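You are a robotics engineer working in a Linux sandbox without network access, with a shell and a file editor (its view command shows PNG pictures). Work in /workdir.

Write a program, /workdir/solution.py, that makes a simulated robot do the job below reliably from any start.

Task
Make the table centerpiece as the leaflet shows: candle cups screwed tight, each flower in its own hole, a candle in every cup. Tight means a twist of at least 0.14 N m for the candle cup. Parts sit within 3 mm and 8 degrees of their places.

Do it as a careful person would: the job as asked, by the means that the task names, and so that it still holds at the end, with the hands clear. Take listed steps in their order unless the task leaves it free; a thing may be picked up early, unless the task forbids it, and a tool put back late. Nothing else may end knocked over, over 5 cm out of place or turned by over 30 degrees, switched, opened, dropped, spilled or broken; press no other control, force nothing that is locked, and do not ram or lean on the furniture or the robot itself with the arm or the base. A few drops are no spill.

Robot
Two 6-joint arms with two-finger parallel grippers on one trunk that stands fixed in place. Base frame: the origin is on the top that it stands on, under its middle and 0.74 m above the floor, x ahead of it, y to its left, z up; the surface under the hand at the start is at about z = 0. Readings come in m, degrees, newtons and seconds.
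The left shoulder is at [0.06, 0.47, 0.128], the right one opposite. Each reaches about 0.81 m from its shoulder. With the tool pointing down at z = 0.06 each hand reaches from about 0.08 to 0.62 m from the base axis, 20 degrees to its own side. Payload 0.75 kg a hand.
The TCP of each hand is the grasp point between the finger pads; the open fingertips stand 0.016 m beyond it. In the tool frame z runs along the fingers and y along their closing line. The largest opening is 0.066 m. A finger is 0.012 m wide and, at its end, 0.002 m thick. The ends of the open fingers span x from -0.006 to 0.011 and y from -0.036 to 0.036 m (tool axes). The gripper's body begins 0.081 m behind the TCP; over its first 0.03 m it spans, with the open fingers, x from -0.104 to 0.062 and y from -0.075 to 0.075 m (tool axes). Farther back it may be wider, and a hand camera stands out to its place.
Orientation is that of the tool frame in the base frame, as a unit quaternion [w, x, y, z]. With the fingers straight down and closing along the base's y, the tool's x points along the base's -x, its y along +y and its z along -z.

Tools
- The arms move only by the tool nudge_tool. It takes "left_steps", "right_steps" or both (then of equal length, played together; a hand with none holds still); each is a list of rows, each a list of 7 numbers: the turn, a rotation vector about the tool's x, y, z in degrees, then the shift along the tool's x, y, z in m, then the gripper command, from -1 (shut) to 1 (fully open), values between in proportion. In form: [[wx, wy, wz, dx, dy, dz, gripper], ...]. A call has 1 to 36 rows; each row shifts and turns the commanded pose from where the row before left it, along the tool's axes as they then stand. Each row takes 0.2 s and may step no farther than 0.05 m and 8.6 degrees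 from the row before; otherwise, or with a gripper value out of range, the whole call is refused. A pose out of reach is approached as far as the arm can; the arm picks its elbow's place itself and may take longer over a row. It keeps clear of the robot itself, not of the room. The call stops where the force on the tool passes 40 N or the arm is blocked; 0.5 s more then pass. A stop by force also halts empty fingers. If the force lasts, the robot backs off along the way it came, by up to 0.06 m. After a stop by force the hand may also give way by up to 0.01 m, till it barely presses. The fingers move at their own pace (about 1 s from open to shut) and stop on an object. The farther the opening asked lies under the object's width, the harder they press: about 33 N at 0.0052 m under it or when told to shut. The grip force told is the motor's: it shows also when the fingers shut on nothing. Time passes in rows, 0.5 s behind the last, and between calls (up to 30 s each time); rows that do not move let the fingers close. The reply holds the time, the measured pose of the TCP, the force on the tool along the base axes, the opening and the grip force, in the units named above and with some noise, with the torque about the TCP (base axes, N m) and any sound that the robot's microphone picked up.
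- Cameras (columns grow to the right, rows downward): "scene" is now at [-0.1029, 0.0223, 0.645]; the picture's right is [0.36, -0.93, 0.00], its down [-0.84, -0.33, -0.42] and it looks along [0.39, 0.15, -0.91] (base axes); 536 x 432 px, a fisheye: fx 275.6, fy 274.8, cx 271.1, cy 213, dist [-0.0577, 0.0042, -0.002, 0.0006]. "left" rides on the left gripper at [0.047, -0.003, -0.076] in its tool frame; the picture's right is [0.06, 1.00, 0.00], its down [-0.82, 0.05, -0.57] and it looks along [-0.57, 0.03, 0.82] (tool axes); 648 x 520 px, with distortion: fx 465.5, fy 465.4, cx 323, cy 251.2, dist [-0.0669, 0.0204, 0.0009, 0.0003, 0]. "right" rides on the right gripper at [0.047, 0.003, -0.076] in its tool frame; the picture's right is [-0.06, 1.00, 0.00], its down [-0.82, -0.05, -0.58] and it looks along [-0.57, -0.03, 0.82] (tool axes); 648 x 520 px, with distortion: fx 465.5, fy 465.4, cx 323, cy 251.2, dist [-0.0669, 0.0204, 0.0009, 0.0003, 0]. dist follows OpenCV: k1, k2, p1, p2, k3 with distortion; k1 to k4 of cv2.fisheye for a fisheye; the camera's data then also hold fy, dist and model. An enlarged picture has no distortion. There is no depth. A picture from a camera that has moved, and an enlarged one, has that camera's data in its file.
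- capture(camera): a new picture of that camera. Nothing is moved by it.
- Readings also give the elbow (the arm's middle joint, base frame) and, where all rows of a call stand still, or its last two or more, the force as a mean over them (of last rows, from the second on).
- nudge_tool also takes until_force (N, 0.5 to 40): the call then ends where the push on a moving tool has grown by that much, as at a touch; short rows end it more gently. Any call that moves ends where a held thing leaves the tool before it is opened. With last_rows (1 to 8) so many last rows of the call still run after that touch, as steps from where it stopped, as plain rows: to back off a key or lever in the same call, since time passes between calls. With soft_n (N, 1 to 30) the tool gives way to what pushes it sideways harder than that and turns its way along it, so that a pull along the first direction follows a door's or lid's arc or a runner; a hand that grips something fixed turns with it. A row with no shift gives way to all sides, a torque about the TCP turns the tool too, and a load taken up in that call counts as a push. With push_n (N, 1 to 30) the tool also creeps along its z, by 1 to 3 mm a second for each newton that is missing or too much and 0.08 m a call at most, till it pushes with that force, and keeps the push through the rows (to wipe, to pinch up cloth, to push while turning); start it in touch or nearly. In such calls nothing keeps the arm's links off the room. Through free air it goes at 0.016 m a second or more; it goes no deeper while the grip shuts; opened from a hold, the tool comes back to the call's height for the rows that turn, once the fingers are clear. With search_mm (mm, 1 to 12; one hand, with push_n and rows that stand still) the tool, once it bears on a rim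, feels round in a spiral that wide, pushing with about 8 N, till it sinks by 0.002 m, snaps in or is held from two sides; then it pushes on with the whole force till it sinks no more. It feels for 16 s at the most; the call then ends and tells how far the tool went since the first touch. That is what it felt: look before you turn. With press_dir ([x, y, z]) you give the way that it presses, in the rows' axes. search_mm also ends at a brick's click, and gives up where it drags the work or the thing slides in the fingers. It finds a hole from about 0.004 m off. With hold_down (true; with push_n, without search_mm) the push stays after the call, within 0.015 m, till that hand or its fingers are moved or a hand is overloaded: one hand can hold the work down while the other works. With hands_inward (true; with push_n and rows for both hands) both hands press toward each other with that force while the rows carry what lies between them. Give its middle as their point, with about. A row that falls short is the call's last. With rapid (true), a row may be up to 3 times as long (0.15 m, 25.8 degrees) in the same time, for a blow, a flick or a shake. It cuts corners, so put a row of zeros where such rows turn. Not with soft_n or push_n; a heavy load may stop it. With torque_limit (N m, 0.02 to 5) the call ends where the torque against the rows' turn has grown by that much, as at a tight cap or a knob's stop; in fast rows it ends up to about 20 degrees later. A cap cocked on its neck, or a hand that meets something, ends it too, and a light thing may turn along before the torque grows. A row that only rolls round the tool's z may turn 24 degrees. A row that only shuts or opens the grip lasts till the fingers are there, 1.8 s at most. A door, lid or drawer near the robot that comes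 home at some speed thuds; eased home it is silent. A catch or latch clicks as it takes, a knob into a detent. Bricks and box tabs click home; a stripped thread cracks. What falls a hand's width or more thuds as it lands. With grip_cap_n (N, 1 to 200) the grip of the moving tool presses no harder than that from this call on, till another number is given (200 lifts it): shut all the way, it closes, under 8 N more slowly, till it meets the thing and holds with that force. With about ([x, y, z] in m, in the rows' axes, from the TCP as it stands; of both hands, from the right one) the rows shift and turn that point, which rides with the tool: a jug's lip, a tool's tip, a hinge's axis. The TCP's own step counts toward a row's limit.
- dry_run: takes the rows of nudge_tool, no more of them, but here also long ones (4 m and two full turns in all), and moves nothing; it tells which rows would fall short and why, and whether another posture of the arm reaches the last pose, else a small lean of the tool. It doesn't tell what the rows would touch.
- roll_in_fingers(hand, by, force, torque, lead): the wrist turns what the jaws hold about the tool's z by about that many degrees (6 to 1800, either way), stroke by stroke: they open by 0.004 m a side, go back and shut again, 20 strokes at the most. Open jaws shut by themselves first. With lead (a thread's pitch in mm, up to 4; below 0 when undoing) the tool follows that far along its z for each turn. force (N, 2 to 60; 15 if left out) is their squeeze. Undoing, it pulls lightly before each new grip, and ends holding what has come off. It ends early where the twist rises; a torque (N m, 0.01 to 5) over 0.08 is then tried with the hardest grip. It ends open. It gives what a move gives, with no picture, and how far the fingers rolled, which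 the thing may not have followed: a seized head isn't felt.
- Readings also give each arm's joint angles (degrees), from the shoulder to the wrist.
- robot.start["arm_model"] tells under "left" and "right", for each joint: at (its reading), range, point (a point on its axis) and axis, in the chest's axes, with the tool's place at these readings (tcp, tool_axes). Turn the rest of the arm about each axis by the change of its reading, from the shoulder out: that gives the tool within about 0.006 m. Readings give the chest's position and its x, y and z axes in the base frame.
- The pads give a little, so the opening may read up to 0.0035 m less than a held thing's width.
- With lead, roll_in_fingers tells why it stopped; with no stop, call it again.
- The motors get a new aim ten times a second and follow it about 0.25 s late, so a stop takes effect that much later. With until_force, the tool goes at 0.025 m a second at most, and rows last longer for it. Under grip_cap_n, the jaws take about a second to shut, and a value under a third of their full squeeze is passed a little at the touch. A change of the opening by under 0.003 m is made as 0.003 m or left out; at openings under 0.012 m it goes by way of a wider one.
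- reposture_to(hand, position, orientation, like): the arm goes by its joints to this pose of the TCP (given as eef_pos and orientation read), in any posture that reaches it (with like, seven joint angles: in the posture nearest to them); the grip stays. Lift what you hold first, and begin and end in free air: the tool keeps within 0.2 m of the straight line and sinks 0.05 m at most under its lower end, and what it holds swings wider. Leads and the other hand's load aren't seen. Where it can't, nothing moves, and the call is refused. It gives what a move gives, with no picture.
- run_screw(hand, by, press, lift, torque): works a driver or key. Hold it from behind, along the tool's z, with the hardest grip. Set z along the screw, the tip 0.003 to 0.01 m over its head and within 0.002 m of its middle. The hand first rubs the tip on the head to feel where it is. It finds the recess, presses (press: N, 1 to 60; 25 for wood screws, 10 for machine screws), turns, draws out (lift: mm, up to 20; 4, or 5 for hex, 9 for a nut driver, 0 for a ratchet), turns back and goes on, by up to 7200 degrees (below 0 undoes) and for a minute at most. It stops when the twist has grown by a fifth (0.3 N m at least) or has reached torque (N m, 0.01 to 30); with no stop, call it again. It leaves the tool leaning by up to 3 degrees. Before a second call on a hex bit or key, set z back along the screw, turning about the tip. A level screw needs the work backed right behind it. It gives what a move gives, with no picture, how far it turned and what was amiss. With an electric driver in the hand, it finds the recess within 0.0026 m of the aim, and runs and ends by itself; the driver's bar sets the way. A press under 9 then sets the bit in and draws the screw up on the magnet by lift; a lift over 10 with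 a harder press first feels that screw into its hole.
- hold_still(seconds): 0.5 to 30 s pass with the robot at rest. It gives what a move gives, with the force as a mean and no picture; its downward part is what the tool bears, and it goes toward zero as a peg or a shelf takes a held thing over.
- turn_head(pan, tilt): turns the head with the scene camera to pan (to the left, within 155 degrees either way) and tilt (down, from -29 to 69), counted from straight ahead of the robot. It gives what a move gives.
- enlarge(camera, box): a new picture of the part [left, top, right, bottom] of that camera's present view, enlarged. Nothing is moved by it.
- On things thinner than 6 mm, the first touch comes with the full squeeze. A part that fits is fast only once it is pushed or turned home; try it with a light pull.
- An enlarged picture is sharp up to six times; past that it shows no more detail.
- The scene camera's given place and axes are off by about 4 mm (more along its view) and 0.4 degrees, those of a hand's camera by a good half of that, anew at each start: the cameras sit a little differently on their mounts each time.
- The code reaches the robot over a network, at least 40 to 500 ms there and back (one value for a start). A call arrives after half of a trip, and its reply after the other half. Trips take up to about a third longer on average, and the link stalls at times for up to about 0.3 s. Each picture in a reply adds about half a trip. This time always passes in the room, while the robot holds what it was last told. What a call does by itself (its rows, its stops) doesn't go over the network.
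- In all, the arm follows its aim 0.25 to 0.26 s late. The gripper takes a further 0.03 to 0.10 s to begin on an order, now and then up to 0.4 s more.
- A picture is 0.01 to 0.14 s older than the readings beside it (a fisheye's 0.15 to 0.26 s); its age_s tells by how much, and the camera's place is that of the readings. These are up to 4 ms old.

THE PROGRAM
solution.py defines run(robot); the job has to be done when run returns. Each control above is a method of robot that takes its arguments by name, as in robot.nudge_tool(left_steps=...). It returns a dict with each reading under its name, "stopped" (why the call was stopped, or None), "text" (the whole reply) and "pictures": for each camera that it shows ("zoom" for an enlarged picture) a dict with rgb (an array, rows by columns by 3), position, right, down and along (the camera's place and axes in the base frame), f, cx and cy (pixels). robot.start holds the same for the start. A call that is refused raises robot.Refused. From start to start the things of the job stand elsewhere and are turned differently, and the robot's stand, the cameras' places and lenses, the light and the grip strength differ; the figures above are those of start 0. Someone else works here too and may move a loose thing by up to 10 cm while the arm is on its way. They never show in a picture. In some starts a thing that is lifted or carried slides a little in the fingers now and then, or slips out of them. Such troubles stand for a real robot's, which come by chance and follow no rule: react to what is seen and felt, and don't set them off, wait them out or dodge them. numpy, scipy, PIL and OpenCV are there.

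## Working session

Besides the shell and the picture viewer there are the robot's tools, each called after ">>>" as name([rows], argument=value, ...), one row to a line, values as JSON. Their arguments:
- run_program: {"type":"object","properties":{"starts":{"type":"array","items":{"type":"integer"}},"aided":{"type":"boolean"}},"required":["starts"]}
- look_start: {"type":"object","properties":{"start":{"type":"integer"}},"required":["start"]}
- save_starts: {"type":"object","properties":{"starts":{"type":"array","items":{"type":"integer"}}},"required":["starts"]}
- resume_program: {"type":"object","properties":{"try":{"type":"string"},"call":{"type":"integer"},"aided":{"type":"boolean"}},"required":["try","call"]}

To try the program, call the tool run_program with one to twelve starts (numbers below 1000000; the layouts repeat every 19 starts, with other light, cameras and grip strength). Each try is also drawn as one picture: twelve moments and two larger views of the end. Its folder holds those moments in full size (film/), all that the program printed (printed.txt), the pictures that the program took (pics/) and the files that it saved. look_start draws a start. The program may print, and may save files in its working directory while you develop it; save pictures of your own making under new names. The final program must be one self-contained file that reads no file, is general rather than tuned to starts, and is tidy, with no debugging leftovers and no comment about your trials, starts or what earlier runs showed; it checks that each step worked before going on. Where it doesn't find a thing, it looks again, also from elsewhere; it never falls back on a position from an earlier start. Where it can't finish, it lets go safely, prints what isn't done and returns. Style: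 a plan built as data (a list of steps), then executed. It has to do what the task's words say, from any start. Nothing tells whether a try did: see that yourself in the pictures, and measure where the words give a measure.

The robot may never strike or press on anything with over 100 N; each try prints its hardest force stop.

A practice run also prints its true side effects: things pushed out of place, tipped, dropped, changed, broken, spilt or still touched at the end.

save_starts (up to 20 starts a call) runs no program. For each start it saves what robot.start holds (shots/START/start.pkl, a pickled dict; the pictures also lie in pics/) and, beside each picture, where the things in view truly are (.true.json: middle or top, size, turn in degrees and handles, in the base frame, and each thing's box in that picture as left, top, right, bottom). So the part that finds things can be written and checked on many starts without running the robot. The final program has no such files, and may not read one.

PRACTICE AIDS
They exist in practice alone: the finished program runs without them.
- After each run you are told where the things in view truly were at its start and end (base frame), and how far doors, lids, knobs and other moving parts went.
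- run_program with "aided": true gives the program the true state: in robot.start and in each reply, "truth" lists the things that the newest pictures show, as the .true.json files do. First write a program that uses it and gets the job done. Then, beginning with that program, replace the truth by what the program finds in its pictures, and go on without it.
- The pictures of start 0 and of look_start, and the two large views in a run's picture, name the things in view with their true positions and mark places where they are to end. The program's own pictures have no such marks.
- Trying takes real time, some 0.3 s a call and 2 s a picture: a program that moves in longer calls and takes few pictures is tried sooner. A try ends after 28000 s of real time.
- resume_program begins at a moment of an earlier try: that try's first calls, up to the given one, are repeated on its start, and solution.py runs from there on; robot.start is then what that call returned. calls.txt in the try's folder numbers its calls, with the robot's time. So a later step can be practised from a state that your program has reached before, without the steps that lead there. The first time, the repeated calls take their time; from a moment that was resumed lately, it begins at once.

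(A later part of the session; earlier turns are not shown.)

```bash
cd /workdir; cat src/50_seeing.py
```

```text
# ---------------------------------------------------------------- finding parts in pictures

PATTERN_STEP = 0.15 * MM


def outline(shape, pose, picture, floor=-1.0):
    """For each piece of the part: spots on its outline, their pixels and their outward normals."""
    scale, hulls = picture.scale(carry(pose, shape.middle)), []
    for _, points in shape.pieces:
        points = carry(pose, points)
        pixels = picture.project(points)
        order = cv2.convexHull(pixels.astype(np.float32), returnPoints=False).ravel()
        sides = pixels[np.roll(order, -1)] - pixels[order]
        hulls.append((points[np.append(order, order[0])], pixels[order], unit(sides[:, ::-1] * [1, -1]),
                      np.append(0, np.cumsum(length(sides)))))
    for piece, (points, _, normals, arc) in enumerate(hulls):
        marks = np.arange(0, arc[-1], max(1.5 * MM * scale, arc[-1] / 300))
        spots = np.stack([np.interp(marks, arc, column) for column in points.T], 1)
        pixels, normals = picture.project(spots), normals[np.searchsorted(arc, marks, "right") - 1]
        free = picture.shows(spots, 3) & (spots[:, 2] > floor)
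        for _, ring, outward, _ in hulls[:piece] + hulls[piece + 1:]:
            free &= ((pixels[:, None] - ring) * outward).sum(-1).max(1) > MM * scale
        if free.any():
            yield piece, spots[free], pixels[free], normals[free]


def find_edges(picture, colour, pixels, normals, reach, band):
    """How far out from each pixel the colour ends (pixels), whether it clearly does, and whether it is missing."""
    steps = np.arange(-reach - band, reach + band) + 0.5
    lines = np.clip(pixels[:, None] + steps[:, None] * normals[:, None], 0, picture.size - 1)
    values = picture.sample(picture.colours[colour], lines)
    sums = np.cumsum(np.pad(np.where(values == 0, -1, values), ((0, 0), (1, 0))), 1) / band
    inner, outer = sums[:, band:-band] - sums[:, :-2 * band], sums[:, 2 * band:] - sums[:, band:-band]
    offsets, strength = np.arange(-reach, reach + 1), np.minimum(inner, -outer)
    rows, best = np.arange(len(pixels)), np.argmax(strength - 0.3 * np.abs(offsets) / reach, 1)
    return offsets[best] + 0.5 * band * (inner + outer)[rows, best], strength[rows, best] > 0.4, values[:, :reach].mean(1) < -0.6


def fit_part(shape, pose, pictures, doubt=(10 * MM, 10 * MM, 3 * MM), sway=(0.3, 0.3, 0.1), pivot=None, floor=-1.0):
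    """The pose near that one whose outline lies on the edges in the pictures, and the share of it that does.

    doubt and sway tell how far the pivot and the direction of the axis may differ along each axis;
    what lies below the floor is hidden.
    """
    pivot, first, swell = shape.middle if pivot is None else pivot, pose, np.zeros(3)
    for reach in MM * np.array([8, 6, 4, 3, 2, 2]):
        centre, rows, misses, weights, judged = carry(pose, pivot), [np.zeros((0, 9))], [[]], [[]], 1e-6
        for picture in pictures:
            scale = picture.scale(centre)
            for piece, spots, pixels, normals in outline(shape, pose, picture, floor):
                colour = shape.pieces[piece][0]
                miss, clear, missing = find_edges(picture, colour, pixels, normals, int(reach * scale) + 1,
                                                  int(1.2 * MM * scale) + 2)
                missing &= picture.sample(picture.colours["green"], pixels[None])[0] < 0
                slant = (normals * (picture.centre - pixels)).sum(1, keepdims=True) / picture.focus
                across = np.concatenate([normals, slant], 1) @ picture.pose[:3, :3].T
                rows.append(np.concatenate([np.cross(spots - centre, across), across, np.eye(3)[[piece] * len(spots)]], 1)[clear])
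                misses.append(miss[clear] / scale)
                weights.append(np.full(clear.sum(), 1 / ((0.3 if colour == "green" else 0.6) * MM + 0.4 / scale)))
                judged += np.where(clear, 1, np.where(missing, 1.5, 0.5)).sum()
        rows, misses, weights = (np.concatenate(parts) for parts in (rows, misses, weights))
        prior = np.eye(9)
        prior[:3, :3] = np.cross(np.eye(3), pose[:3, 2]).T
        spread = np.concatenate([sway, doubt, [0.6 * MM] * 3])
        wanted = np.concatenate([first[:3, 2] - pose[:3, 2], carry(first, pivot) - centre, np.zeros(3)])
        step = np.append(np.zeros(6), swell)
        for loose in (reach, reach / 2, reach / 3):
            trust = weights / np.sqrt(1 + ((rows @ step - misses) / loose) ** 2) ** 2 / 2
            step = np.linalg.lstsq(np.concatenate([rows * trust[:, None], prior / spread[:, None], [[*pose[:3, 2], *[0] * 6]]]),
                                   np.concatenate([misses * trust, wanted / spread, [0]]), rcond=None)[0]
        pose, swell = shift(centre) @ from_vector(step[:6]) @ shift(-centre) @ pose, step[6:]
    return pose, np.exp(-((rows[:, :6] @ step[:6] + rows[:, 6:] @ np.clip(swell, -MM, MM) - misses) / (1.8 * MM)) ** 2).sum() / judged


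def likeness(shape, poses, picture, floors):
    """For each pose, how well the part's balls cover their colours and no more of them."""
    centres = carry(poses, shape.balls[:, :3])
    pixels = picture.project(centres)
    scale = picture.focus / np.maximum((centres - picture.origin) @ picture.pose[:3, 2], 0.02)
    radii, spokes = shape.balls[:, 3] * scale, turn(2, np.arange(6) * 60 * DEG)[:, :2, 0]
    score = 0
    for ball, colour in enumerate(shape.ball_colours):
        rings = np.stack([0.65 * radii[:, ball], radii[:, ball] + 3.5 * MM * scale[:, ball]], 1)
        spots = pixels[:, ball, None] + (rings[:, :, None, None] * spokes).reshape(len(poses), 12, 2)
        values = picture.sample(picture.colours[colour], spots)
        covered = length(spots[:, :, None] - pixels[:, None]) < radii[:, None] * 1.1
        inner = values[:, :6] * ~covered[:, :6, (shape.ball_colours != colour) & (colour == "green")].any(-1)
        if colour != "green":
            inner = np.maximum(inner, np.minimum(picture.sample(picture.colours["green"], spots[:, :6]), 0))
        outer = np.maximum(values[:, 6:], 0) * ~covered[:, 6:].any(-1)
        score = score + (inner - 0.7 * outer).mean(1) * np.sqrt(shape.balls[ball, 3]) * (centres[:, ball, 2] > floors)
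    return score / np.sqrt(shape.balls[:, 3]).sum()


def seeds(picture, colour):
    """The middles of the patches of a colour that are as wide as a part, widest first, with their radii."""
    mask = morph(picture.colours[colour] > 0, cv2.MORPH_CLOSE, 1)
    if colour != "wax":
        span = min(11 * MM * picture.scale(picture.at_height(picture.size / 2, 0.03)), 45)
        mask |= morph(morph(mask, cv2.MORPH_OPEN, 2), cv2.MORPH_CLOSE, span) & morph(picture.colours["green"] > 0, cv2.MORPH_DILATE, 3)
    depth = cv2.GaussianBlur(cv2.distanceTransform(mask.astype(np.uint8), cv2.DIST_L2, 5), (0, 0), 1.5)
    pixels = np.argwhere((depth > 3) & (depth >= cv2.dilate(depth, np.ones((13, 13)))))[:, ::-1]
    spots = picture.at_height(pixels, 0.03)
    radii = depth[pixels[:, 1], pixels[:, 0]] * ((spots - picture.origin) @ picture.pose[:3, 2]) / picture.focus
    least, most = (6 * MM, 19 * MM) if colour == "wax" else (7 * MM, 32 * MM)
    return [(radius, pixel) for radius, pixel in zip(radii, pixels) if least < radius < most]


def explains(thing, picture, pixel, colour):
    """Whether the thing accounts for that colour at the pixel."""
    balls = thing.balls()[thing.shape.ball_colours == colour]
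    return (length(np.cross(balls[:, :3] - picture.origin, picture.rays(pixel))) < balls[:, 3] + 5 * MM).any()


def guess(shape, picture, pixel, pictures, room):
    """The part that fits best where the pixel looks, or None. An unusual way to lie needs more proof."""
    poses = shift(picture.at_height(pixel, shape.rest_heights[:, None])) @ shape.rests
    middles = carry(poses, shape.middle)
    ground = room.ground(middles)
    over, upright = shape.rest_levels - ground, poses[:, 2, 2] > 0.95
    sunk = upright & (over > -0.026) & (over < -0.005)
    possible = (np.abs(middles - TABLE_CENTRE)[:, :2] < TABLE_HALF - 0.04).all(1) & (sunk | (over > -0.005)) & (over < 0.046)
    possible &= room.gaps(np.pad(middles, ((0, 0), (0, 1))), room.things) > 4 * MM
    if shape is CANDLE:
        possible &= sunk | shape.rest_is_odd & (over < 0.005) | (ground == MOSS_HEIGHT)
    if not possible.any():
        return None
    odd = np.where(sunk, 0.15 * (over > -0.02), 0.12 * shape.rest_is_odd + np.clip(10 * over, 0, 0.3) + 0.2 * shape.rest_is_odd * (shape is CANDLE))
    poses, odd, floors = poses[possible], odd[possible], np.where(sunk, ground, -1)[possible]
    pictures = [other for other in pictures if other.shows(middles[possible], -20).any()]
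    views = len({tuple(other.origin.round(2)) for other in pictures})
    scores = sum(likeness(shape, poses, other, floors) for other in pictures) / len(pictures)
    ranks, fits = np.where(scores > 0.05, scores - odd / views ** 2, -np.inf), []
    index = np.argmax(np.where(odd < 0.01, ranks, ranks - 1))
    while len(fits) < 2 * views and np.isfinite(ranks[index]) and not (fits and fits[0].quality > 0.8):
        standing = odd[index] < 0.01 and poses[index, 2, 2] > 0.99
        pose, quality = fit_part(shape, poses[index], pictures, floor=floors[index],
                                 sway=(0.01, 0.01, 0.1) if standing else (0.3, 0.3, 0.1))
        fits.append(Thing(shape, pose, quality - odd[index] / views))
        ranks[(poses[:, :3, 2] @ poses[index, :3, 2] > 0.94) & (length(poses[:, :3, 3] - poses[index, :3, 3]) < 0.02)] = -np.inf
        index = np.argmax(ranks)
    return max(fits, key=lambda thing: thing.quality, default=None)


def recognise(pictures, room, known=(), shapes=SHAPES):
    """The parts that the pictures show besides the known ones."""
    found = []
    for colour in dict.fromkeys(shape.colour for shape in shapes):
        patches = [(radius, pixel, picture) for picture in pictures for radius, pixel in seeds(picture, colour)]
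        for _, pixel, picture in sorted(patches, key=lambda patch: -patch[0]):
            if room.is_fitting(picture, pixel, colour) or any(explains(thing, picture, pixel, colour) for thing in (*known, *found)):
                continue
            guesses = [guess(shape, picture, pixel, pictures, room) for shape in shapes if shape.colour == colour]
            best = max(filter(None, guesses), key=lambda thing: thing.quality, default=None)
            if best and best.quality > 0.3 and all(length(best.middle - thing.middle) > 0.02 for thing in (*known, *found)):
                found.append(best)
    return found


def fit_held(shape, hold, pictures):
    """A part in the fingers (it and the pictures in the tool's axes): its pose, the fit's quality, and whether
    that pose is sure. One picture is enough only to confirm that the part has neither slid nor swung."""
    x, z, swing = mesh(*[np.arange(-12, 13, 4) * MM] * 2, np.arange(-90, 91, 6) * DEG)
    poses = shift(np.stack([x, 0 * x, z], 1)) @ turn(1, swing) @ hold
    scores = sum(likeness(shape, poses, picture, -1) for picture in pictures) - 0.15 * np.abs(swing) - 6 * np.hypot(x, z)
    pivot = UP * np.clip(invert(hold)[2, 3], 0, shape.points[:, 2].max())
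    near, far = (fit_part(shape, pose, pictures, (2.5 * MM, MM, 2.5 * MM), (0.15, 0.06, 0.15), pivot)
                 for pose in (hold, poses[np.argmax(scores)]))
    best = far if far[1] > near[1] + 0.08 else near
    if len(pictures) > 1:
        return *best, True
    still = fit_part(shape, hold, pictures, (0.5 * MM, MM, 0.5 * MM), (0.008, 0.03, 0.008), pivot)
    if still[1] > best[1] - 0.1 and length(carry(still[0], pivot) - carry(hold, pivot)) < 2.5 * MM:
        return *still, True
    return *best, False


def petal_pattern(picture, middle):
    """The fine pattern round the middle of a part."""
    plane = shift(middle - picture.origin) @ picture.pose
    return grain_of(picture.flatten(plane, (0.014, 0.014), PATTERN_STEP))


# ---------------------------------------------------------------- finding the racks and the leaflet

TABLE_CENTRE, TABLE_HALF, TABLE_STEP = np.array([0.36, 0, 0]), np.array([0.42, 0.66]), 0.003
RACK_HEIGHT = 0.032


def top_view(pictures, colour, height, room):
    """A colour's map as it lies at that height over the table; 0 where the planter hides it."""
    x, y = np.meshgrid(*[np.arange(-half, half + TABLE_STEP / 2, TABLE_STEP) for half in TABLE_HALF])
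    points = TABLE_CENTRE + np.stack([x, y, 0 * x + height], -1)
    view = np.clip(sum(picture.sample(picture.colours[colour], picture.project(points)) for picture in pictures), -1, 1)
    for level in (height, MOSS_HEIGHT):
        crossing = points + (pictures[0].origin - points) * (level - height) / (pictures[0].origin[2] - height)
        view[(np.abs(carry(invert(room.planter.pose), crossing)[..., :2]) < PLANTER_HALF + 0.004).all(-1)] = 0
    return view


def take_rectangle(view, half, angles):
    """The rectangle that the top view fills best: its pose and how well. It is wiped from the view."""
    size = int(length(np.array(view.shape)))
    inner = np.round(2 * half / TABLE_STEP).astype(int) // 2 * 2 + 1
    best = (-np.inf,)
    for angle in angles:
        warp = cv2.getRotationMatrix2D((view.shape[1] / 2, view.shape[0] / 2), angle, 1)
        warp[:, 2] += size / 2 - np.array(view.shape[::-1]) / 2
        turned = cv2.warpAffine(view, warp, (size, size))
        inside, wider = (cv2.boxFilter(turned, -1, tuple(sides.tolist()), normalize=False) for sides in (inner, inner + 6))
        _, score, _, spot = cv2.minMaxLoc((inside - 0.5 * (wider - inside)) / inner.prod())
        best = max(best, (score, angle, tuple(cv2.invertAffineTransform(warp) @ [*spot, 1])))
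    score, angle, spot = best
    cv2.fillConvexPoly(view, np.round(cv2.boxPoints((spot, tuple((inner + 2.0).tolist()), angle))).astype(np.int32), 0)
    return shift(TABLE_CENTRE + [*(np.array(spot) * TABLE_STEP - TABLE_HALF), 0]) @ turn(2, angle * DEG), score


def find_racks(pictures, room):
    """Boxes for the two flower racks and the candle rack."""
    wood = np.minimum(*[top_view(pictures, "wood", height, room) for height in (0, RACK_HEIGHT)])
    wood[(top_view(pictures, "wax", RACK_HEIGHT, room) > 0) & (wood < 0)] = -0.1
    racks = []
    for half in np.array([(0.088, 0.061), (0.088, 0.061), (0.083, 0.022)]):
        pose, score = take_rectangle(wood, half, np.arange(0.0, 180, 2))
        if score > 0.25:
            racks.append((pose, np.append(half, RACK_HEIGHT)))
    return racks


def find_leaflet(pictures, room):
    """A box for the leaflet, which leans back from its lower edge, or None."""
    paper = top_view(pictures, "wax", 0, room)
    paper[:, int((0.7 - TABLE_CENTRE[0] + TABLE_HALF[0]) / TABLE_STEP):] = 0
    paper = np.where(morph(morph(paper > 0, cv2.MORPH_CLOSE, 2), cv2.MORPH_OPEN, 5), 1, np.minimum(paper, 0)).astype(np.float32)
    front = paper - np.roll(paper, 9, 1)
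    pose, score = take_rectangle(front / 2, np.array([0.0135, 0.21]), np.arange(-25.0, 26, 1))
    half = np.array([0.15, 0.22, 0.22])
    return (pose @ shift([-0.0135, 0, 0]) @ turn(1, 25 * DEG) @ shift(half * [1, 0, 1]), half) if score > 0.3 else None
```

```bash
cd /workdir; cat src/60_motion.py src/70_survey.py
```

```text
# ---------------------------------------------------------------- room to move

def box_gap(pose, half, balls):
    outside = np.abs(carry(invert(pose), balls[..., :3])) - half
    return length(np.maximum(outside, 0)) + np.minimum(outside.max(-1), 0) - balls[..., 3]


def ball_gap(balls, others):
    """For each of the balls, the gap to the nearest of the others."""
    a, b = balls[..., :3], others[..., :3]
    square = (a * a).sum(-1)[..., None] + (b * b).sum(-1)[..., None, :] - 2 * a @ np.swapaxes(b, -1, -2)
    return (np.sqrt(np.maximum(square, 0)) - others[..., None, :, 3]).min(-1) - balls[..., 3]


class Room:
    """What the arms have to keep clear of."""

    def __init__(self, arms):
        self.posts = [((0, 0), 0.052, 0.12), ((-0.01, 0), 0.04, 0.6), ((-0.05, 0), 0.1, (0.56, 0.8))]
        self.own_boxes = []
        for arm in arms:
            self.posts += [(arm.shoulder[:2], 0.11, 0.014), (arm.shoulder[:2], 0.068, 0.1),
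                           (arm.shoulder[:2], 0.045, 0.17)]
            self.own_boxes.append((shift([arm.shoulder[0] - 0.13, arm.shoulder[1], 0]), np.array([0.07, 0.045, 0.085])))
        self.unknown = [(shift([0.4, 0, 0]), np.array([0.4, 0.7, 0.14])), (shift([0.75, 0, 0]), np.array([0.19, 0.4, 0.32]))]
        self.racks, self.leaflet = [], []
        self.planter = None
        self.things = []

    def solids(self):
        planter = [] if self.planter is None else [
            (self.planter.pose @ shift(-UP * MOSS_HEIGHT), np.append(PLANTER_HALF, MOSS_HEIGHT + 0.002))]
        return self.own_boxes + self.unknown + self.racks + self.leaflet + planter

    def gaps(self, balls, without=(), floor=0.0, extra=None):
        """For each ball, the gap to the nearest surface."""
        x, y, z, radius = np.moveaxis(balls, -1, 0)
        gap = np.minimum(z - floor, np.minimum(0.78 - x, 0.7 - np.abs(y))) - radius
        for (centre_x, centre_y), width, height in self.posts:
            bottom, top = height if isinstance(height, tuple) else (-1, height)
            side, end = np.hypot(x - centre_x, y - centre_y) - width, np.maximum(z - top, bottom - z)
            outside = np.hypot(np.maximum(side, 0), np.maximum(end, 0)) + np.minimum(np.maximum(side, end), 0)
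            gap = np.minimum(gap, outside - radius)
        for pose, half in self.solids():
            gap = np.minimum(gap, box_gap(pose, half, balls))
        others = [thing.balls() for thing in self.things if not thing.holder and thing not in without]
        others = np.concatenate(others + [np.zeros((0, 4)) if extra is None else extra])
        low, high = balls[..., :3].reshape(-1, 3).min(0), balls[..., :3].reshape(-1, 3).max(0)
        others = others[((others[:, :3] > low - 0.13) & (others[:, :3] < high + 0.13)).all(1)]
        return np.minimum(gap, ball_gap(balls, others)) if len(others) else gap

    def ground(self, points):
        """The height of the surface under the points."""
        height = np.zeros(len(points))
        for pose, half in self.racks + [(self.planter.pose, np.append(PLANTER_HALF, MOSS_HEIGHT))]:
            height[(np.abs(carry(invert(pose), points)[:, :2]) < half[:2]).all(1)] = half[2]
        return height

    def is_fitting(self, picture, pixel, colour):
        """Whether the colour at the pixel is the planter's own: a brass disc, the bow or a wall."""
        pose = invert(self.planter.pose)
        spots = carry(pose, picture.at_height(pixel, np.arange(0, MOSS_HEIGHT + 0.001, 0.003)[:, None]))
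        if colour == "amber":
            return length(STUDS - spots[-1]).min() < 0.012
        wall = np.abs((np.abs(spots[:, :2]) - PLANTER_HALF).max(1)) < 0.004
        return (wall & ((colour == "wax") | (colour == "pink") & (np.abs(spots[:, 0]) < 0.03) & (spots[:, 1] < 0))).any()

    def in_sight(self, origins, points, without=()):
        """By how much the lines from the points toward the origins miss everything."""
        steps = points[..., None, :] + unit(origins - points)[..., None, :] * np.arange(0.024, 0.2, 0.012)[:, None]
        return self.gaps(np.concatenate([steps, 0 * steps[..., :1]], -1), without).min(-1)


# ---------------------------------------------------------------- moving and looking

class Body:
    """The robot's controls: moves that keep clear of the room, and pictures with true poses."""

    def __init__(self, robot):
        self.robot = robot
        self.arms = [Arm(side, robot.start) for side in ("left", "right")]
        self.room = Room(self.arms)
        self.scene_lens = robot.start["pictures"]["scene"]
        self.scene_error = np.eye(4)
        self.chance = np.random.default_rng(0)
        self.whim = 0.0  # how much worse than the best a choice may be; it grows while tries fail

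    def other(self, arm):
        return self.arms[arm is self.arms[0]]

    def call(self, control, **arguments):
        try:
            reply = getattr(self.robot, control)(**arguments)
        except self.robot.Refused as refusal:
            raise Setback(f"{control} was refused: {refusal}") from None
        if "left_eef_pos" in reply:
            for arm in self.arms:
                arm.read(reply)
        return reply

    def turn_head(self, pan, tilt):
        self.call("turn_head", pan=pan, tilt=tilt)
        self.scene_lens = self.call("capture", camera="scene")["pictures"]["scene"]

    def picture(self, arm=None, points=None):
        """A picture of the points (else of the whole view) by that arm's camera (else by the head's)."""
        lens = self.scene_lens if arm is None else arm.lens
        pose = camera_pose(lens) @ self.scene_error if arm is None else arm.pose @ arm.eye
        box = [0, 0, *lens["rgb"].shape[1::-1]] if points is None else lens_box(lens, pose, points)
        data = self.call("enlarge", camera="scene" if arm is None else arm.side, box=box)["pictures"]["zoom"]
        if arm is None:
            return Picture(data, camera_pose(data) @ self.scene_error)
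        told = camera_pose(data) @ invert(arm.mount)
        picture = Picture(data, arm.corrected(told, arm.told_q) @ arm.eye)
        picture.told = told
        return picture

    def reset_aim(self, arm):
        """Makes the commanded pose known again; rows only count from it."""
        aim, like = arm.resting_aim(), np.insert(arm.told_q * arm.signs / DEG, 2, 0)
        x, y, z, w = Rotation.from_matrix(aim[:3, :3]).as_quat()
        try:
            reply = self.call("reposture_to", hand=arm.side, position=aim[:3, 3].tolist(),
                              orientation=[float(w), float(x), float(y), float(z)], like=like.tolist())
        except Setback:
            return
        arm.aim, arm.aim_known = aim, not reply["stopped"]

    def send(self, arm, aims, **options):
        """Commands these poses one after the other; gives why the robot stopped, if it did."""
        rows, last = [], arm.aim
        for aim in aims:
            step = to_vector(invert(last) @ aim)
            count = int(max(length(step[:3]) / (8.5 * DEG), length(step[3:]) / 0.049)) + 1
            for part in last @ from_vector(step * np.arange(1, count + 1)[:, None] / count):
                step = to_vector(invert(last) @ part)
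                rows.append(([*(step[:3] / DEG).tolist(), *step[3:].tolist(), arm.grip], part))
                last = part
        for first in range(0, len(rows), 36):
            chunk = rows[first:first + 36]
            reply = self.call("nudge_tool", **{arm.side + "_steps": [row for row, _ in chunk]}, **options)
            arm.aim = chunk[-1][1]
            miss = to_vector(invert(arm.told) @ arm.aim)
            if reply["stopped"] or length(miss[:3]) > 12 * DEG or length(miss[3:]) > 0.07:
                arm.aim, arm.aim_known = arm.told, False
                return reply["stopped"] or "the arm fell short of its aim"
        return None

    def follow(self, arm, path, far=False, **options):
        """Takes the joints along the path, leading each by the lag of its friction."""
        if not arm.aim_known:
            self.reset_aim(arm)
        steps = np.diff(path, axis=0, prepend=arm.q[None])
        leads, lead, heading, run = [], arm.lag(), np.zeros(6), np.zeros(6)
        for q, step in zip(path, steps):
            new = np.where(np.abs(step) > 0.01 * DEG, np.sign(step), heading)
            run, heading = np.where(new == heading, run, 0) + np.abs(step), new
            edge = arm.expected_lag(q, heading * (1 if far else SURE_PLAY))
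            lead = np.where((heading * (edge - lead) > 0) | (run > 4 * DEG), edge, lead)
            leads.append(lead)
        aims = arm.aims_for(path, np.array(leads))
        stopped = self.send(arm, aims if len(aims) == 1 else [*aims, aims[-1], aims[-1]], **options)
        if stopped:
            raise Setback(stopped)
        if arm.aim_known and far:
            arm.learn_lag(heading, run > 2.5 * DEG)

    def set_grip(self, arm, opening, force=200):
        arm.grip = float(np.clip(2 * opening / FULL_OPENING - 1, -1, 1))
        self.send(arm, [arm.aim], grip_cap_n=force)

    def clearance(self, arm, q, opening=None, load=None, without=(), floor=0.0, alone=False):
        """The arm's least gap to the room and (unless alone) to the other arm as it stands."""
        other = self.other(arm)
        extra = None if alone else other.balls(other.q)
        return self.room.gaps(arm.balls(q, opening, load), without, floor, extra).min(-1)

    def leg(self, arm, start, end, step=0.04):
        """Joints along a straight line between two postures, a row apart."""
        poses = arm.tool(np.linspace(start, end, 13))
        moves = to_vector(invert(poses[:-1]) @ poses[1:])
        rows = max(length(moves[:, :3]).max() / (7.5 * DEG), length(moves[:, 3:]).max() / step)
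        return np.linspace(start, end, int(12 * rows) + 2)[1:]

    def route(self, arm, goal):
        """Postures to pass on a clear way to the goal, or None."""
        start, floor = arm.q, 0.05
        ends = np.array([start, goal])
        end_gaps, end_points = self.clearance(arm, ends, floor=floor), arm.tool(ends)[:, :3, 3]

        def free(a, b):
            q = np.linspace(a, b, int(np.abs((b - a) * [3, 3, 2, 1.5, 1.5, 1]).max() / (5 * DEG)) + 3)
            away = length(arm.tool(q)[:, None, :3, 3] - end_points)
            need = np.minimum((end_gaps - 0.003 + 0.25 * away).min(1), 0.022)
            return all((self.clearance(arm, q[part], floor=floor) >= need[part]).all()
                       for part in (slice(2, None, 5), slice(None)) if len(q[part]))

        if free(start, goal):
            return [goal]
        raised = []
        for q in ends:
            lifted, ok = arm.solve(shift(UP * np.array([0.05, 0.1, 0.16])[:, None]) @ arm.tool(q))
            backed = q + np.array([8, 16, 28])[:, None] * DEG * np.array([0, -1, 0.3, 0, 0, 0])
            ways = [way for way in (*lifted[ok], *backed[arm.allows(backed)]) if np.abs(way - q).max() < 60 * DEG]
            raised.append([q] + [way for way in ways if free(q, way)])
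        pairs = sorted(itertools.product(*raised), key=lambda pair: travel(start, pair[0]) + travel(pair[1], goal))
        for a, b in pairs[1:16]:
            if free(a, b):
                return [a, b, goal]
        for spread in (15, 30, 50):
            vias = start + self.chance.uniform(0, 1, (150, 6)) * (goal - start)
            vias += self.chance.normal([0, -0.7, 0, 0, 0, 0], 1, (150, 6)) * spread * DEG
            vias = vias[arm.allows(vias)]
            vias = vias[self.clearance(arm, vias, floor=floor) > 0.03] if len(vias) else vias
            for via in sorted(vias, key=lambda q: travel(start, q) + travel(q, goal))[:25]:
                a = next((q for q in raised[0] if free(q, via)), None)
                b = None if a is None else next((q for q in raised[1] if free(via, q)), None)
                if b is not None:
                    return [a, via, b, goal]
        return None

    def go(self, arm, goal):
        """Moves through free air to a posture."""
        stops = self.route(arm, goal)
        if stops is None:
            raise Setback("no clear way for the " + arm.side + " arm")
        legs = [self.leg(arm, a, b) for a, b in zip([arm.q] + stops, stops) if np.abs(a - b).max() > 0.01 * DEG]
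        if legs:
            self.follow(arm, np.concatenate([np.concatenate([leg, leg[-1:]]) for leg in legs])[:-1], far=True)

    def trace(self, arm, poses, **options):
        """Moves the tool through poses that lie close together."""
        path = np.unwrap([arm.q, *arm.solve(poses)[0]], axis=0)
        if np.abs(np.diff(path, axis=0)).max() > 30 * DEG:
            raise Setback("the " + arm.side + " arm cannot follow that line")
        self.follow(arm, path[1:], **options)

    def slide(self, arm, pose, step=0.012):
        """Moves the tool along a straight line to a pose close by."""
        move = to_vector(invert(arm.pose) @ pose)
        count = int(max(length(move[3:]) / step, length(move[:3]) / (6 * DEG))) + 1
        self.trace(arm, arm.pose @ from_vector(move * np.arange(1, count + 1)[:, None] / count))

    def settle(self, arm, pose, point=(0, 0, 0), across=0.9 * MM, lengthwise=1.5 * MM, axis=UP, tries=8):
        """Brings a point of the tool exactly to where it lies in that pose; gives whether it got there."""
        weights = np.eye(3) / across + np.outer(axis, axis) * (1 / lengthwise - 1 / across)
        for attempt in range(tries + 1):
            miss, tilt = carry(pose, point) - carry(arm.pose, point), to_vector(pose @ invert(arm.pose))[:3]
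            if length(weights @ miss) < 1 and length(tilt) < 2.2 * DEG:
                return True
            if attempt < tries:
                self.follow(arm, (arm.q + arm.fine_step(point, weights, miss, tilt))[None])
        return False

    def park(self, arm):
        """Takes the arm to the side, out of the head's view of the table and the other arm's way."""
        home = arm.solve(shift([arm.shoulder[0] + 0.2, arm.shoulder[1], 0.3]) @ turn(1, np.pi))[0]
        home[5] = np.clip(arm.q[5], -40 * DEG, 40 * DEG)
        if np.abs(arm.q - home)[:5].max() > 6 * DEG:
            self.go(arm, home)

    def viewpoints(self, arm, point, distances, leans):
        """Postures from which the hand camera looks at the point past its fingers, with the camera's places."""
        distance, lean, heading, roll = mesh(distances, leans, np.arange(0, 360, 30) * DEG, np.arange(0, 360, 30) * DEG)
        camera = (shift(point) @ turn(2, heading) @ turn(1, np.pi - lean) @ turn(2, roll)
                  @ shift(-UP * distance[:, None]) @ turn(0, -8 * DEG))
        q, ok = arm.solve(camera @ invert(arm.eye))
        return q[ok], camera[ok, :3, 3]


def travel(start, end):
    """A measure of the time that a move between two postures takes."""
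    return length((end - start) * [1.6, 1.6, 1.2, 1, 1, 0.8])


# ---------------------------------------------------------------- getting to know the place

def corners(centre, half):
    return centre + np.stack(mesh(*[(-1, 1)] * 3), 1) * half


class Surveyor(Body):
    """Finds the planter, calibrates the robot on it and keeps the map of the table."""

    def find_planter(self):
        for pan, tilt in ((0, 60), (12, 52), (-12, 66)):
            self.turn_head(pan, tilt)
            pose = rough_planter(self.picture(points=corners([0.3, 0, 0], [0.3, 0.42, 0])))
            if pose is not None:
                picture = self.picture(points=carry(pose, corners(0, [0.19, 0.1, 0])))
                rings = find_rings(picture, pose)
                if rings is not None:
                    self.room.planter = Planter(picture, pose, rings)
                    return picture, rings
        raise Setback("the planter was not found")

    def sight_planter(self, arm, count):
        """Looks at the planter from postures that differ as much as they can."""
        planter, options = self.room.planter, []
        for x in (-0.08, 0, 0.08):
            options.append(self.viewpoints(arm, carry(planter.pose, [x, 0, 0]), (0.24, 0.33), DEG * np.array([15, 32, 48]))[0])
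        options = self.chance.permutation(np.concatenate(options))[:500]
        options = options[(self.clearance(arm, options) > 0.03) & (arm.strain(options) < 0.5)]
        scaled, chosen = options * [2, 2, 2, 1.5, 1.5, 0.6], [0]
        for _ in range(min(count, len(options)) - 1):
            chosen.append(np.argmax(length(scaled[:, None] - scaled[chosen]).min(1)))
        left, found = list(options[chosen]), []
        while left:
            goal = left.pop(int(np.argmin(travel(arm.q, np.array(left)))))
            try:
                self.go(arm, goal)
            except Setback:
                continue
            picture = self.picture(arm)
            located = planter.locate(picture)
            if located is not None and len(located[1]) >= 40:
                found.append((picture, (picture.told, arm.told_q, located[0], located[1].mean(0))))
        self.park(arm)
        return found

    def get_ready(self):
        for arm in self.arms:
            self.reset_aim(arm)
            self.park(arm)
        picture, rings = self.find_planter()
        planter, found = self.room.planter, {}
        for arm in self.arms:
            found[arm.side] = self.sight_planter(arm, 9)
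            if len(found[arm.side]) < 6:
                found[arm.side] += self.sight_planter(arm, 9)
            if len(found[arm.side]) < 4:
                raise Setback("the " + arm.side + " camera could not be calibrated")
        sightings = {side: [sighting for _, sighting in views] for side, views in found.items()}
        planter.pose, misses = calibrate(self.arms, sightings, planter.pose)
        self.scene_error = invert(picture.pose) @ fit_camera(
            picture, carry(planter.pose, rings[0]), rings[1], picture.pose, np.array([0.4 * DEG] * 3 + [0.005] * 3))
        views = [view for side in found for view in found[side]]
        for view, sighting in views:
            view.pose = planter.pose @ sighting[2]
        note("calib", misses=misses, sightings=sightings, errors=[a.errors for a in self.arms], planter=planter.pose, scene=self.scene_error)
        self.map_table()
        self.find_bow([picture] + [view for view, _ in views])

    def find_bow(self, pictures):
        """Turns the planter's axes so that the bow lies toward -y."""
        planter = self.room.planter
        for side, enough in ((None, 2.5), (-1, 2.0), (1, 0.8), (-1, 0.8), (1, 0.2)):
            if side is not None:
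                wall = carry(planter.pose, [0, side * (PLANTER_HALF[1] + 0.008), -0.02])
                pictures += self.look_at(wall, 1, leans=(25, 40), facing=side * planter.pose[:3, 1])
            lead = sum(planter.bow_evidence(picture, -1) - planter.bow_evidence(picture, 1) for picture in pictures)
            say("bow", side, lead)
            if abs(lead) > enough:
                return planter.turn_round() if lead < 0 else None
        raise Setback("the bow was not found")

    def move_planter(self, pose):
        """Enters a new pose of the planter in the map; what is seated goes with it."""
        for thing in self.seated():
            thing.pose = pose @ invert(self.room.planter.pose) @ thing.pose
        self.room.planter.pose = pose

    def follow_planter(self, picture):
        pose = self.room.planter.seen_in(picture)
        if pose is not None:
            self.move_planter(pose)
        return pose is not None

    def track_planter(self):
        """Finds the planter again in the head's view."""
        before = self.room.planter.pose
        if not self.follow_planter(self.picture(points=carry(before, corners(0, [0.21, 0.12, 0])))):
            pose = rough_planter(self.picture(points=corners([0.3, 0, 0], [0.3, 0.42, 0])))
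            if pose is not None and length(pose[:3, 3] - before[:3, 3]) > 0.02:
                self.move_planter(pose @ turn(2, np.pi * (pose[:3, 0] @ before[:3, 0] < 0)))
                self.follow_planter(self.picture(points=carry(pose, corners(0, [0.21, 0.12, 0]))))

    def seated(self):
        return [thing for thing in self.room.things if thing.seat]

    def loose(self, shape=None):
        return [thing for thing in self.room.things if not thing.seat and not thing.holder and shape in (None, thing.shape)]

    def map_table(self):
        """Maps the table anew from the head's view, with the arms out of the way."""
        room = self.room
        for arm in self.arms:
            self.park(arm)
        self.track_planter()
        tiles = [self.picture(points=corners([x, y, 0], [0.19, 0.23, 0])) for x in (0.14, 0.48) for y in (0.42, 0, -0.42)]
        leaflet = find_leaflet(tiles, room)
        room.racks, room.leaflet = find_racks(tiles, room), [leaflet] if leaflet else room.leaflet
        room.unknown = [] if room.leaflet else room.unknown[-1:]
        room.things = [thing for thing in room.things if thing.seat or thing.holder]
        room.things += recognise(tiles, room, room.things)

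    def look_at(self, point, count, arms=None, leans=(8, 22, 36), facing=None, half=0.07):
        """Up to that many pictures of the point by a hand camera, from directions well apart."""
        pictures, near = [], [thing for thing in self.room.things if length(thing.middle - point) < 0.03]
        for arm in sorted(arms or self.arms, key=lambda arm: length(arm.shoulder - point)):
            if arm.held or len(pictures) == count:
                continue
            q, eyes = self.viewpoints(arm, point, (0.22, 0.28), DEG * np.array(leans))
            if not len(q):
                continue
            costs = 3 * arm.strain(q) + 100 * np.clip(0.02 - self.room.in_sight(eyes, point, near), 0, 0.03)
            costs[self.clearance(arm, q, floor=0.05) < 0.015] = np.inf
            if facing is not None:
                costs[unit(eyes - point) @ facing < 0.33] = np.inf
            for _ in range(count + 2):
                apart = np.min([angle_between(eyes - point, seen.origin - point) for seen in pictures] or [np.ones(len(q))], 0)
                ranks = costs + 0.5 * travel(arm.q, q) + 12 * np.maximum(38 * DEG - apart, 0) + self.chance.uniform(0, 0.4, len(q))
                best = np.argmin(np.where(apart > 15 * DEG, ranks, np.inf))
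                if len(pictures) == count or not np.isfinite(costs[best]) or apart[best] <= 15 * DEG:
                    break
                costs[best] = np.inf
                if self.route(arm, q[best]) is not None:
                    self.go(arm, q[best])
                    pictures.append(self.picture(arm, corners(point, [half, half, 0.03])))
            if len(pictures) < count:
                self.park(arm)
        return pictures

    def study(self, thing, arm):
        """Looks closely at a part and mends the map round it; gives the part as it truly lies."""
        point, room = thing.middle, self.room
        self.park(self.other(arm))
        pictures = self.look_at(point, 2, [arm])
        if len(pictures) < 2:
            raise Setback("no good view of the " + thing.shape.name)
        old = self.loose()
        found = [new for new in recognise(pictures, room, self.seated())
                 if all(picture.shows(new.middle, 20) for picture in pictures)]
        for other in old:
            if other is thing or any(new.shape.colour == other.shape.colour and length(new.middle - other.middle) < 0.035 for new in found):
                room.things.remove(other)
        room.things += found
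        found = [new for new in found if new.shape is thing.shape and not new.seat]
        if not found:
            raise Setback("the " + thing.shape.name + " is not where it seemed to be")
        return min(found, key=lambda new: length(new.middle - point))

    def search(self, shape):
        """Looks for such a part with the hand cameras, first where the head cannot see."""
        x, y = mesh(np.arange(0.02, 0.7, 0.025), np.arange(-0.6, 0.61, 0.025))
        spots = np.stack([x, y, 0 * x], 1)
        spots[:, 2] = self.room.ground(spots) + 0.02
        spots = spots[self.room.gaps(np.pad(spots, ((0, 0), (0, 1)))) > 0.008]
        wanted = 1.0 + 30 * (self.room.in_sight(camera_pose(self.scene_lens)[:3, 3], spots) < 0.012)
        wanted *= self.chance.uniform(0.7, 1.3, len(spots))
        nearby = length(spots[:, None] - spots) < 0.09
        for _ in range(16):
            best = np.argmax(nearby @ wanted * (wanted > 0))
            for picture in self.look_at(spots[best], 1, half=0.16):
                wanted[picture.shows(spots, 30) & (self.room.in_sight(picture.origin, spots) > 0.012)] = 0
                self.room.things += recognise([picture], self.room, self.seated() + self.loose(shape), [shape])
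            wanted[nearby[best]] *= 0.2
            if self.loose(shape) or not wanted.any():
                return
```

```bash
cd /workdir; cat src/80_handling.py
```

```text
# ---------------------------------------------------------------- picking up and passing on

SPINS = turn(2, np.arange(0, 360, 15) * DEG)
APPROACH = 0.06
LEEWAY = 0.016  # how much wider than a part the fingers open round it


def backed(pose, distance=APPROACH):
    return pose @ shift(-UP * distance)


def raised(pose, height):
    return shift(UP * height) @ pose


def reachable(arm, *stages):
    """Joints for the first of these stacks of tool poses, whether the arm can go through them all, and its strain."""
    solved = [arm.solve(stage) for stage in stages]
    q = solved[0][0]
    ok = np.all([fine & (np.abs(other - q).max(-1) < 50 * DEG) for other, fine in solved], 0)
    return q, ok, np.max([arm.strain(other) for other, _ in solved], 0)


def hands_apart(hold, width, grip):
    """For each spin about the part's axis: a cost for a second hand to take it by that grip (infinite if it can't)."""
    taker = hold @ SPINS @ invert(grip.hold)
    fingers, room = len(hand_balls(0)) - len(PALM_BALLS), []
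    for giver_pose, giver_width, taker_pose, taker_width in (
            (np.eye(4), width, taker, grip.width + LEEWAY), (np.eye(4), width, backed(taker, 0.02), grip.width + LEEWAY),
            (np.eye(4), width + 0.01, taker, grip.width), (backed(np.eye(4), 0.02), width + 0.01, taker, grip.width)):
        gaps = ball_gap(place_balls(taker_pose, hand_balls(taker_width)), place_balls(giver_pose, hand_balls(giver_width)))
        room.append(np.minimum(gaps[:, :fingers].min(1) / 0.008, (gaps[:, fingers:].min(1) - 0.015) / 0.035))
    room = np.min(room, 0)
    return np.where((room > 0.25) & (taker[:, 2, 2] < 0.1), 1 - np.minimum(room, 1), np.inf)


@cache
def pass_costs(shape):
    """What it costs to pass the part from each of its grips to each other."""
    return 1 + np.array([[hands_apart(a.hold, a.width, b).min() for b in shape.grips] for a in shape.grips])


class Handler(Surveyor):
    """Picks parts up, measures them in the fingers, passes them from hand to hand and lays them down."""

    def ways_to_take(self, arm, thing):
        """Ways to pick the part up as it lies: cost, index of the grip and the tool's pose."""
        ways = []
        for index, grip in enumerate(thing.shape.grips):
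            poses = thing.pose @ SPINS @ invert(grip.hold)
            q, ok, strain = reachable(arm, poses, backed(poses), raised(poses, 0.05))
            ok &= poses[:, 2, 2] < -0.55
            if ok.any():
                poses, opening = poses[ok], grip.width + LEEWAY
                gap = np.min([self.clearance(arm, arm.solve(backed(poses, back))[0], opening, without=[thing], floor=-0.003, alone=True)
                              for back in (0, 0.02, APPROACH)], 0)
                costs = (strain[ok] + 1.5 * (1 + poses[:, 2, 2]) + 3 * poses[:, 2, 1] ** 2 + 0.03 * np.abs(q[ok, 5])
                         + 2 * np.clip(1 - gap / 0.007, 0, None) ** 2)
                ways += [(cost, index, pose) for cost, pose in zip(costs[gap > -MM], poses[gap > -MM])]
        return ways

    def shut_on(self, arm, thing, grip):
        """Shuts the fingers and makes sure that the part is between them."""
        hold = invert(arm.pose) @ thing.pose
        self.set_grip(arm, 0, thing.shape.squeeze)
        say("shut", arm.side, thing.shape.name, grip.station, grip.angle, "w", arm.opening, "off", (carry(hold, UP * grip.station) - carry(grip.hold, UP * grip.station)) * 1e3)
        if not max(grip.width - 0.011, 0.003) < arm.opening < grip.width + 0.006:
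            self.set_grip(arm, grip.width + LEEWAY)
            raise Setback("the fingers missed the " + thing.shape.name)
        if not thing.holder:
            hold = invert(arm.pose) @ thing.pose
            hold = shift([0, -carry(hold, UP * grip.station)[1], 0]) @ hold
        arm.held, arm.hold_is_sure, thing.holder = thing, False, arm
        arm.hold = hold @ turn(2, np.arctan2(-hold[1, 0], hold[1, 1]))

    def let_go(self, arm, extra=LEEWAY):
        thing = arm.held
        self.send(arm, [arm.resting_aim()])
        if thing.holder is arm:
            thing.pose, thing.holder = arm.pose @ arm.hold, None
        arm.held = arm.hold = None
        self.set_grip(arm, arm.opening + extra)
        self.reset_aim(arm)

    def lift(self, arm, height=APPROACH):
        self.slide(arm, raised(arm.pose, height), 0.008)

    def close_in(self, arm, pose, point):
        """Brings the open fingers from before a part round it."""
        self.slide(arm, backed(pose, 0.028))
        self.settle(arm, backed(pose, 0.028), point, MM, 4 * MM, pose[:3, 2], tries=4)
        self.slide(arm, pose, 0.007)
        self.settle(arm, pose, point, 1.2 * MM, 1.5 * MM, pose[:3, 2], tries=4)
        if length(carry(arm.pose, point) - carry(pose, point)) > 5 * MM:
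            raise Setback("the fingers did not get round the part")

    def pick_up(self, arm, thing, grip, pose):
        self.park(self.other(arm))
        self.set_grip(arm, grip.width + LEEWAY)
        self.go(arm, arm.solve(backed(pose))[0])
        last = self.picture(arm, carry(thing.pose, corners(thing.shape.middle, [0.03, 0.03, 0.045])))
        floor = self.room.ground(thing.middle[None])[0] - 0.002
        alone, quality = fit_part(thing.shape, thing.pose, [last], [2 * MM] * 3, [0.03] * 3, floor=floor)
        say("hover", round(quality, 2), round(thing.quality, 2), (carry(alone, thing.shape.middle) - thing.middle) * 1e3)
        note("fit", pose=alone, shape=thing.shape.name, pics=[last.n])
        if quality < 0.3 or length(carry(alone, thing.shape.middle) - thing.middle) > 4 * MM:
            raise Setback("the " + thing.shape.name + " has been moved")
        self.close_in(arm, pose, carry(grip.hold, UP * grip.station))
        self.shut_on(arm, thing, grip)
        self.lift(arm, 0.055)

    def held_picture(self, arm, eye):
        """A picture of what the arm holds by that camera, told in the tool's axes."""
        box = carry(arm.pose @ arm.hold, arm.held.shape.points[::9]) + corners(0, 0.014)[:, None]
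        return self.picture(eye, box.reshape(-1, 3)).within(arm.pose)

    def measure(self, arm, witness=None):
        """Measures how the part lies in the fingers, by the arm's own camera and a witness arm's."""
        shape = arm.held.shape
        pictures = [self.held_picture(arm, eye) for eye in (arm, witness) if eye]
        hold, quality, arm.hold_is_sure = fit_held(shape, arm.hold, pictures)
        note("fit", pose=arm.pose @ hold, shape=shape.name, pics=[p.n for p in pictures])
        say("measure", arm.side, len(pictures), "q", round(quality, 2), arm.hold_is_sure, "moved", ((hold[:3, 3] - arm.hold[:3, 3]) * 1e3).round(1), "ang %.0f" % (np.arctan2(-hold[0, 2], -hold[2, 2]) / DEG), "w", arm.opening, truth_error(pictures[0], shape, arm.pose @ hold))
        if quality < 0.3:
            arm.hold_is_sure = False
            raise Setback("the " + shape.name + " is not seen well in the fingers")
        arm.hold, arm.pattern = hold, petal_pattern(pictures[0], carry(hold, shape.middle))

    def check_hold(self, arm):
        """Looks whether the part still lies in the fingers as measured. Before moss a stem doesn't show, but petals do."""
        if arm.held.shape not in FLOWERS:
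            return self.measure(arm)
        pattern = petal_pattern(self.held_picture(arm, arm), carry(arm.hold, arm.held.shape.middle))
        fit = cv2.matchTemplate(pattern, arm.pattern[20:-20, 20:-20], cv2.TM_CCOEFF_NORMED)
        _, best, _, spot = cv2.minMaxLoc(fit)
        say("pattern", round(best, 2), np.subtract(spot, 20))
        arm.hold_is_sure = best > 0.4 and length(np.subtract(spot, 20)) * PATTERN_STEP < 0.5 * MM

    def meeting(self, giver, grip):
        """A posture in which the giver can offer its part, and the taker's spin about that part."""
        taker, count = self.other(giver), 6000
        costs = hands_apart(giver.hold, giver.opening, grip)
        if not np.isfinite(costs).any():
            raise Setback("the hands cannot meet")
        spins = self.chance.choice(np.flatnonzero(costs < costs.min() + 0.4), count)
        offers = shift(self.chance.uniform([0.17, -0.14, 0.15], [0.42, 0.14, 0.3], (count, 3)))
        offers[:, :3, :3] = Rotation.from_quat(self.chance.normal(size=(count, 4))).as_matrix()
        takes = offers @ giver.hold @ SPINS[spins] @ invert(grip.hold)
        (q, ok, strain), (taker_q, taker_ok, taker_strain) = (
            reachable(arm, poses, backed(poses, APPROACH + 0.01)) for arm, poses in ((giver, offers), (taker, takes)))
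        costs = (costs[spins] + 2 * (strain + taker_strain) + 0.08 * (travel(giver.q, q) + travel(taker.q, taker_q))
                 + 3 * offers[:, 2, 3] + 0.5 * (offers[:, 2, 2] + takes[:, 2, 2]))
        for index in sorted(np.flatnonzero(ok & taker_ok), key=costs.__getitem__)[:60]:
            own, others = giver.balls(q[index]), taker.balls(taker_q[index], grip.width + LEEWAY)
            waiting = taker.balls(taker.solve(backed(takes[index]))[0], grip.width + LEEWAY)
            links = min(ball_gap(own[-9:], others).min(), ball_gap(others[-9:], own).min())
            if min(self.room.gaps(np.concatenate([own, others, waiting]), floor=0.04).min(), links) > 0.025:
                return q[index], SPINS[spins[index]]
        raise Setback("no place was found for the hands to meet")

    def offer(self, giver, grip):
        """Holds the part out to the other hand and measures it from both; gives that hand's spin about it."""
        taker = self.other(giver)
        posture, spin = self.meeting(giver, grip)
        if self.route(giver, posture) is None:
            self.park(taker)
        self.go(giver, posture)
        self.set_grip(taker, grip.width + LEEWAY)
        self.go(taker, taker.solve(backed(giver.pose @ giver.hold @ spin @ invert(grip.hold)))[0])
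        self.measure(giver, taker)
        return spin

    def hand_over(self, giver, grip):
        taker, thing = self.other(giver), giver.held
        spin = self.offer(giver, grip)
        thing.pose = giver.pose @ giver.hold
        pose = thing.pose @ spin @ invert(grip.hold)
        if not reachable(taker, pose, taker.pose)[1] or hands_apart(giver.hold @ spin, giver.opening, grip)[0] > 1:
            raise Setback("the " + thing.shape.name + " has shifted in the fingers")
        self.close_in(taker, pose, carry(grip.hold, UP * grip.station))
        self.shut_on(taker, thing, grip)
        self.let_go(giver, 0.01)
        self.slide(giver, backed(giver.pose), 0.008)
        self.measure(taker, giver)

    def put_down(self, arm):
        """Lays the part on a free spot of the table, as near to both arms and to its usual way to lie as can be."""
        shape, count = arm.held.shape, 4000
        self.park(self.other(arm))
        rests = self.chance.choice(np.flatnonzero(shape.rest_levels == 0), count)
        rests[::2] = self.chance.choice(np.flatnonzero((shape.rest_levels == 0) & ~shape.rest_is_odd), count // 2)
        spots = self.chance.normal([0.25, 0, 0], [0.1, 0.17, 0], (count, 3)) + UP * (shape.rest_heights[rests, None] + MM)
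        parts = shift(spots) @ shape.rests[rests]
        poses = parts @ self.chance.choice(SPINS, count) @ invert(arm.hold)
        q, ok, strain = reachable(arm, poses, raised(poses, APPROACH))
        usual = shape.rests[~shape.rest_is_odd][0, 2, 2] * (shape is not CANDLE)
        costs = strain + 5 * np.abs(spots[:, 1]) + 3 * np.abs(np.arccos(parts[:, 2, 2]) - np.arccos(usual))
        for index in sorted(np.flatnonzero(ok & (spots[:, 0] > 0.12)), key=costs.__getitem__)[:400]:
            round_it = self.room.gaps(place_balls(parts[index], shape.balls), floor=-1).min()
            if round_it > 0.03 and self.clearance(arm, q[index], arm.opening + LEEWAY, floor=-0.003) > 0.002:
                say("put down", shape.name, spots[index], "tilt %.0f" % (np.arccos(parts[index, 2, 2]) / DEG))
                self.go(arm, arm.solve(raised(poses[index], APPROACH))[0])
                self.slide(arm, raised(poses[index], 0.01))
                self.slide(arm, poses[index], 0.003)
                self.let_go(arm)
                return self.lift(arm)
        raise Setback("no free spot was found for the " + shape.name)

    def back_out(self, arm):
        """Takes a hand that stands close to something a little way back, straight up or along its fingers."""
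        if self.clearance(arm, arm.q, floor=0.03) < 0.015:
            ways = shift(np.array([0.06 * UP, 0.03 * UP, *(np.outer([0.03, 0.06], -arm.pose[:3, 2]))])) @ arm.pose
            q, ok = arm.solve(ways)
            ok &= np.abs(q - arm.q).max(1) < 45 * DEG
            gaps = np.minimum(self.clearance(arm, q), 0.03) + np.minimum(self.clearance(arm, (q + arm.q) / 2), 0.01)
            if ok.any():
                self.slide(arm, ways[np.argmax(np.where(ok, gaps, -1))], 0.008)

    def recover(self):
        """After a setback: finds out what the hands still hold, and gets them clear."""
        self.call("hold_still", seconds=1)
        for arm in self.arms:
            if arm.held and arm.opening < 0.003:
                say("LOST", arm.held.shape.name)
                if arm.held.holder is arm:
                    arm.held.holder = self.other(arm) if self.other(arm).held else None
                arm.held = arm.hold = None
                self.set_grip(arm, 0.03)
        for arm in self.arms:
            if arm.held and (arm.held.holder is not arm or arm.held.seat):
                self.let_go(arm, 0.01)
        for arm in sorted(self.arms, key=lambda arm: bool(arm.held)):
            with suppress(Setback):
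                self.back_out(arm)
```

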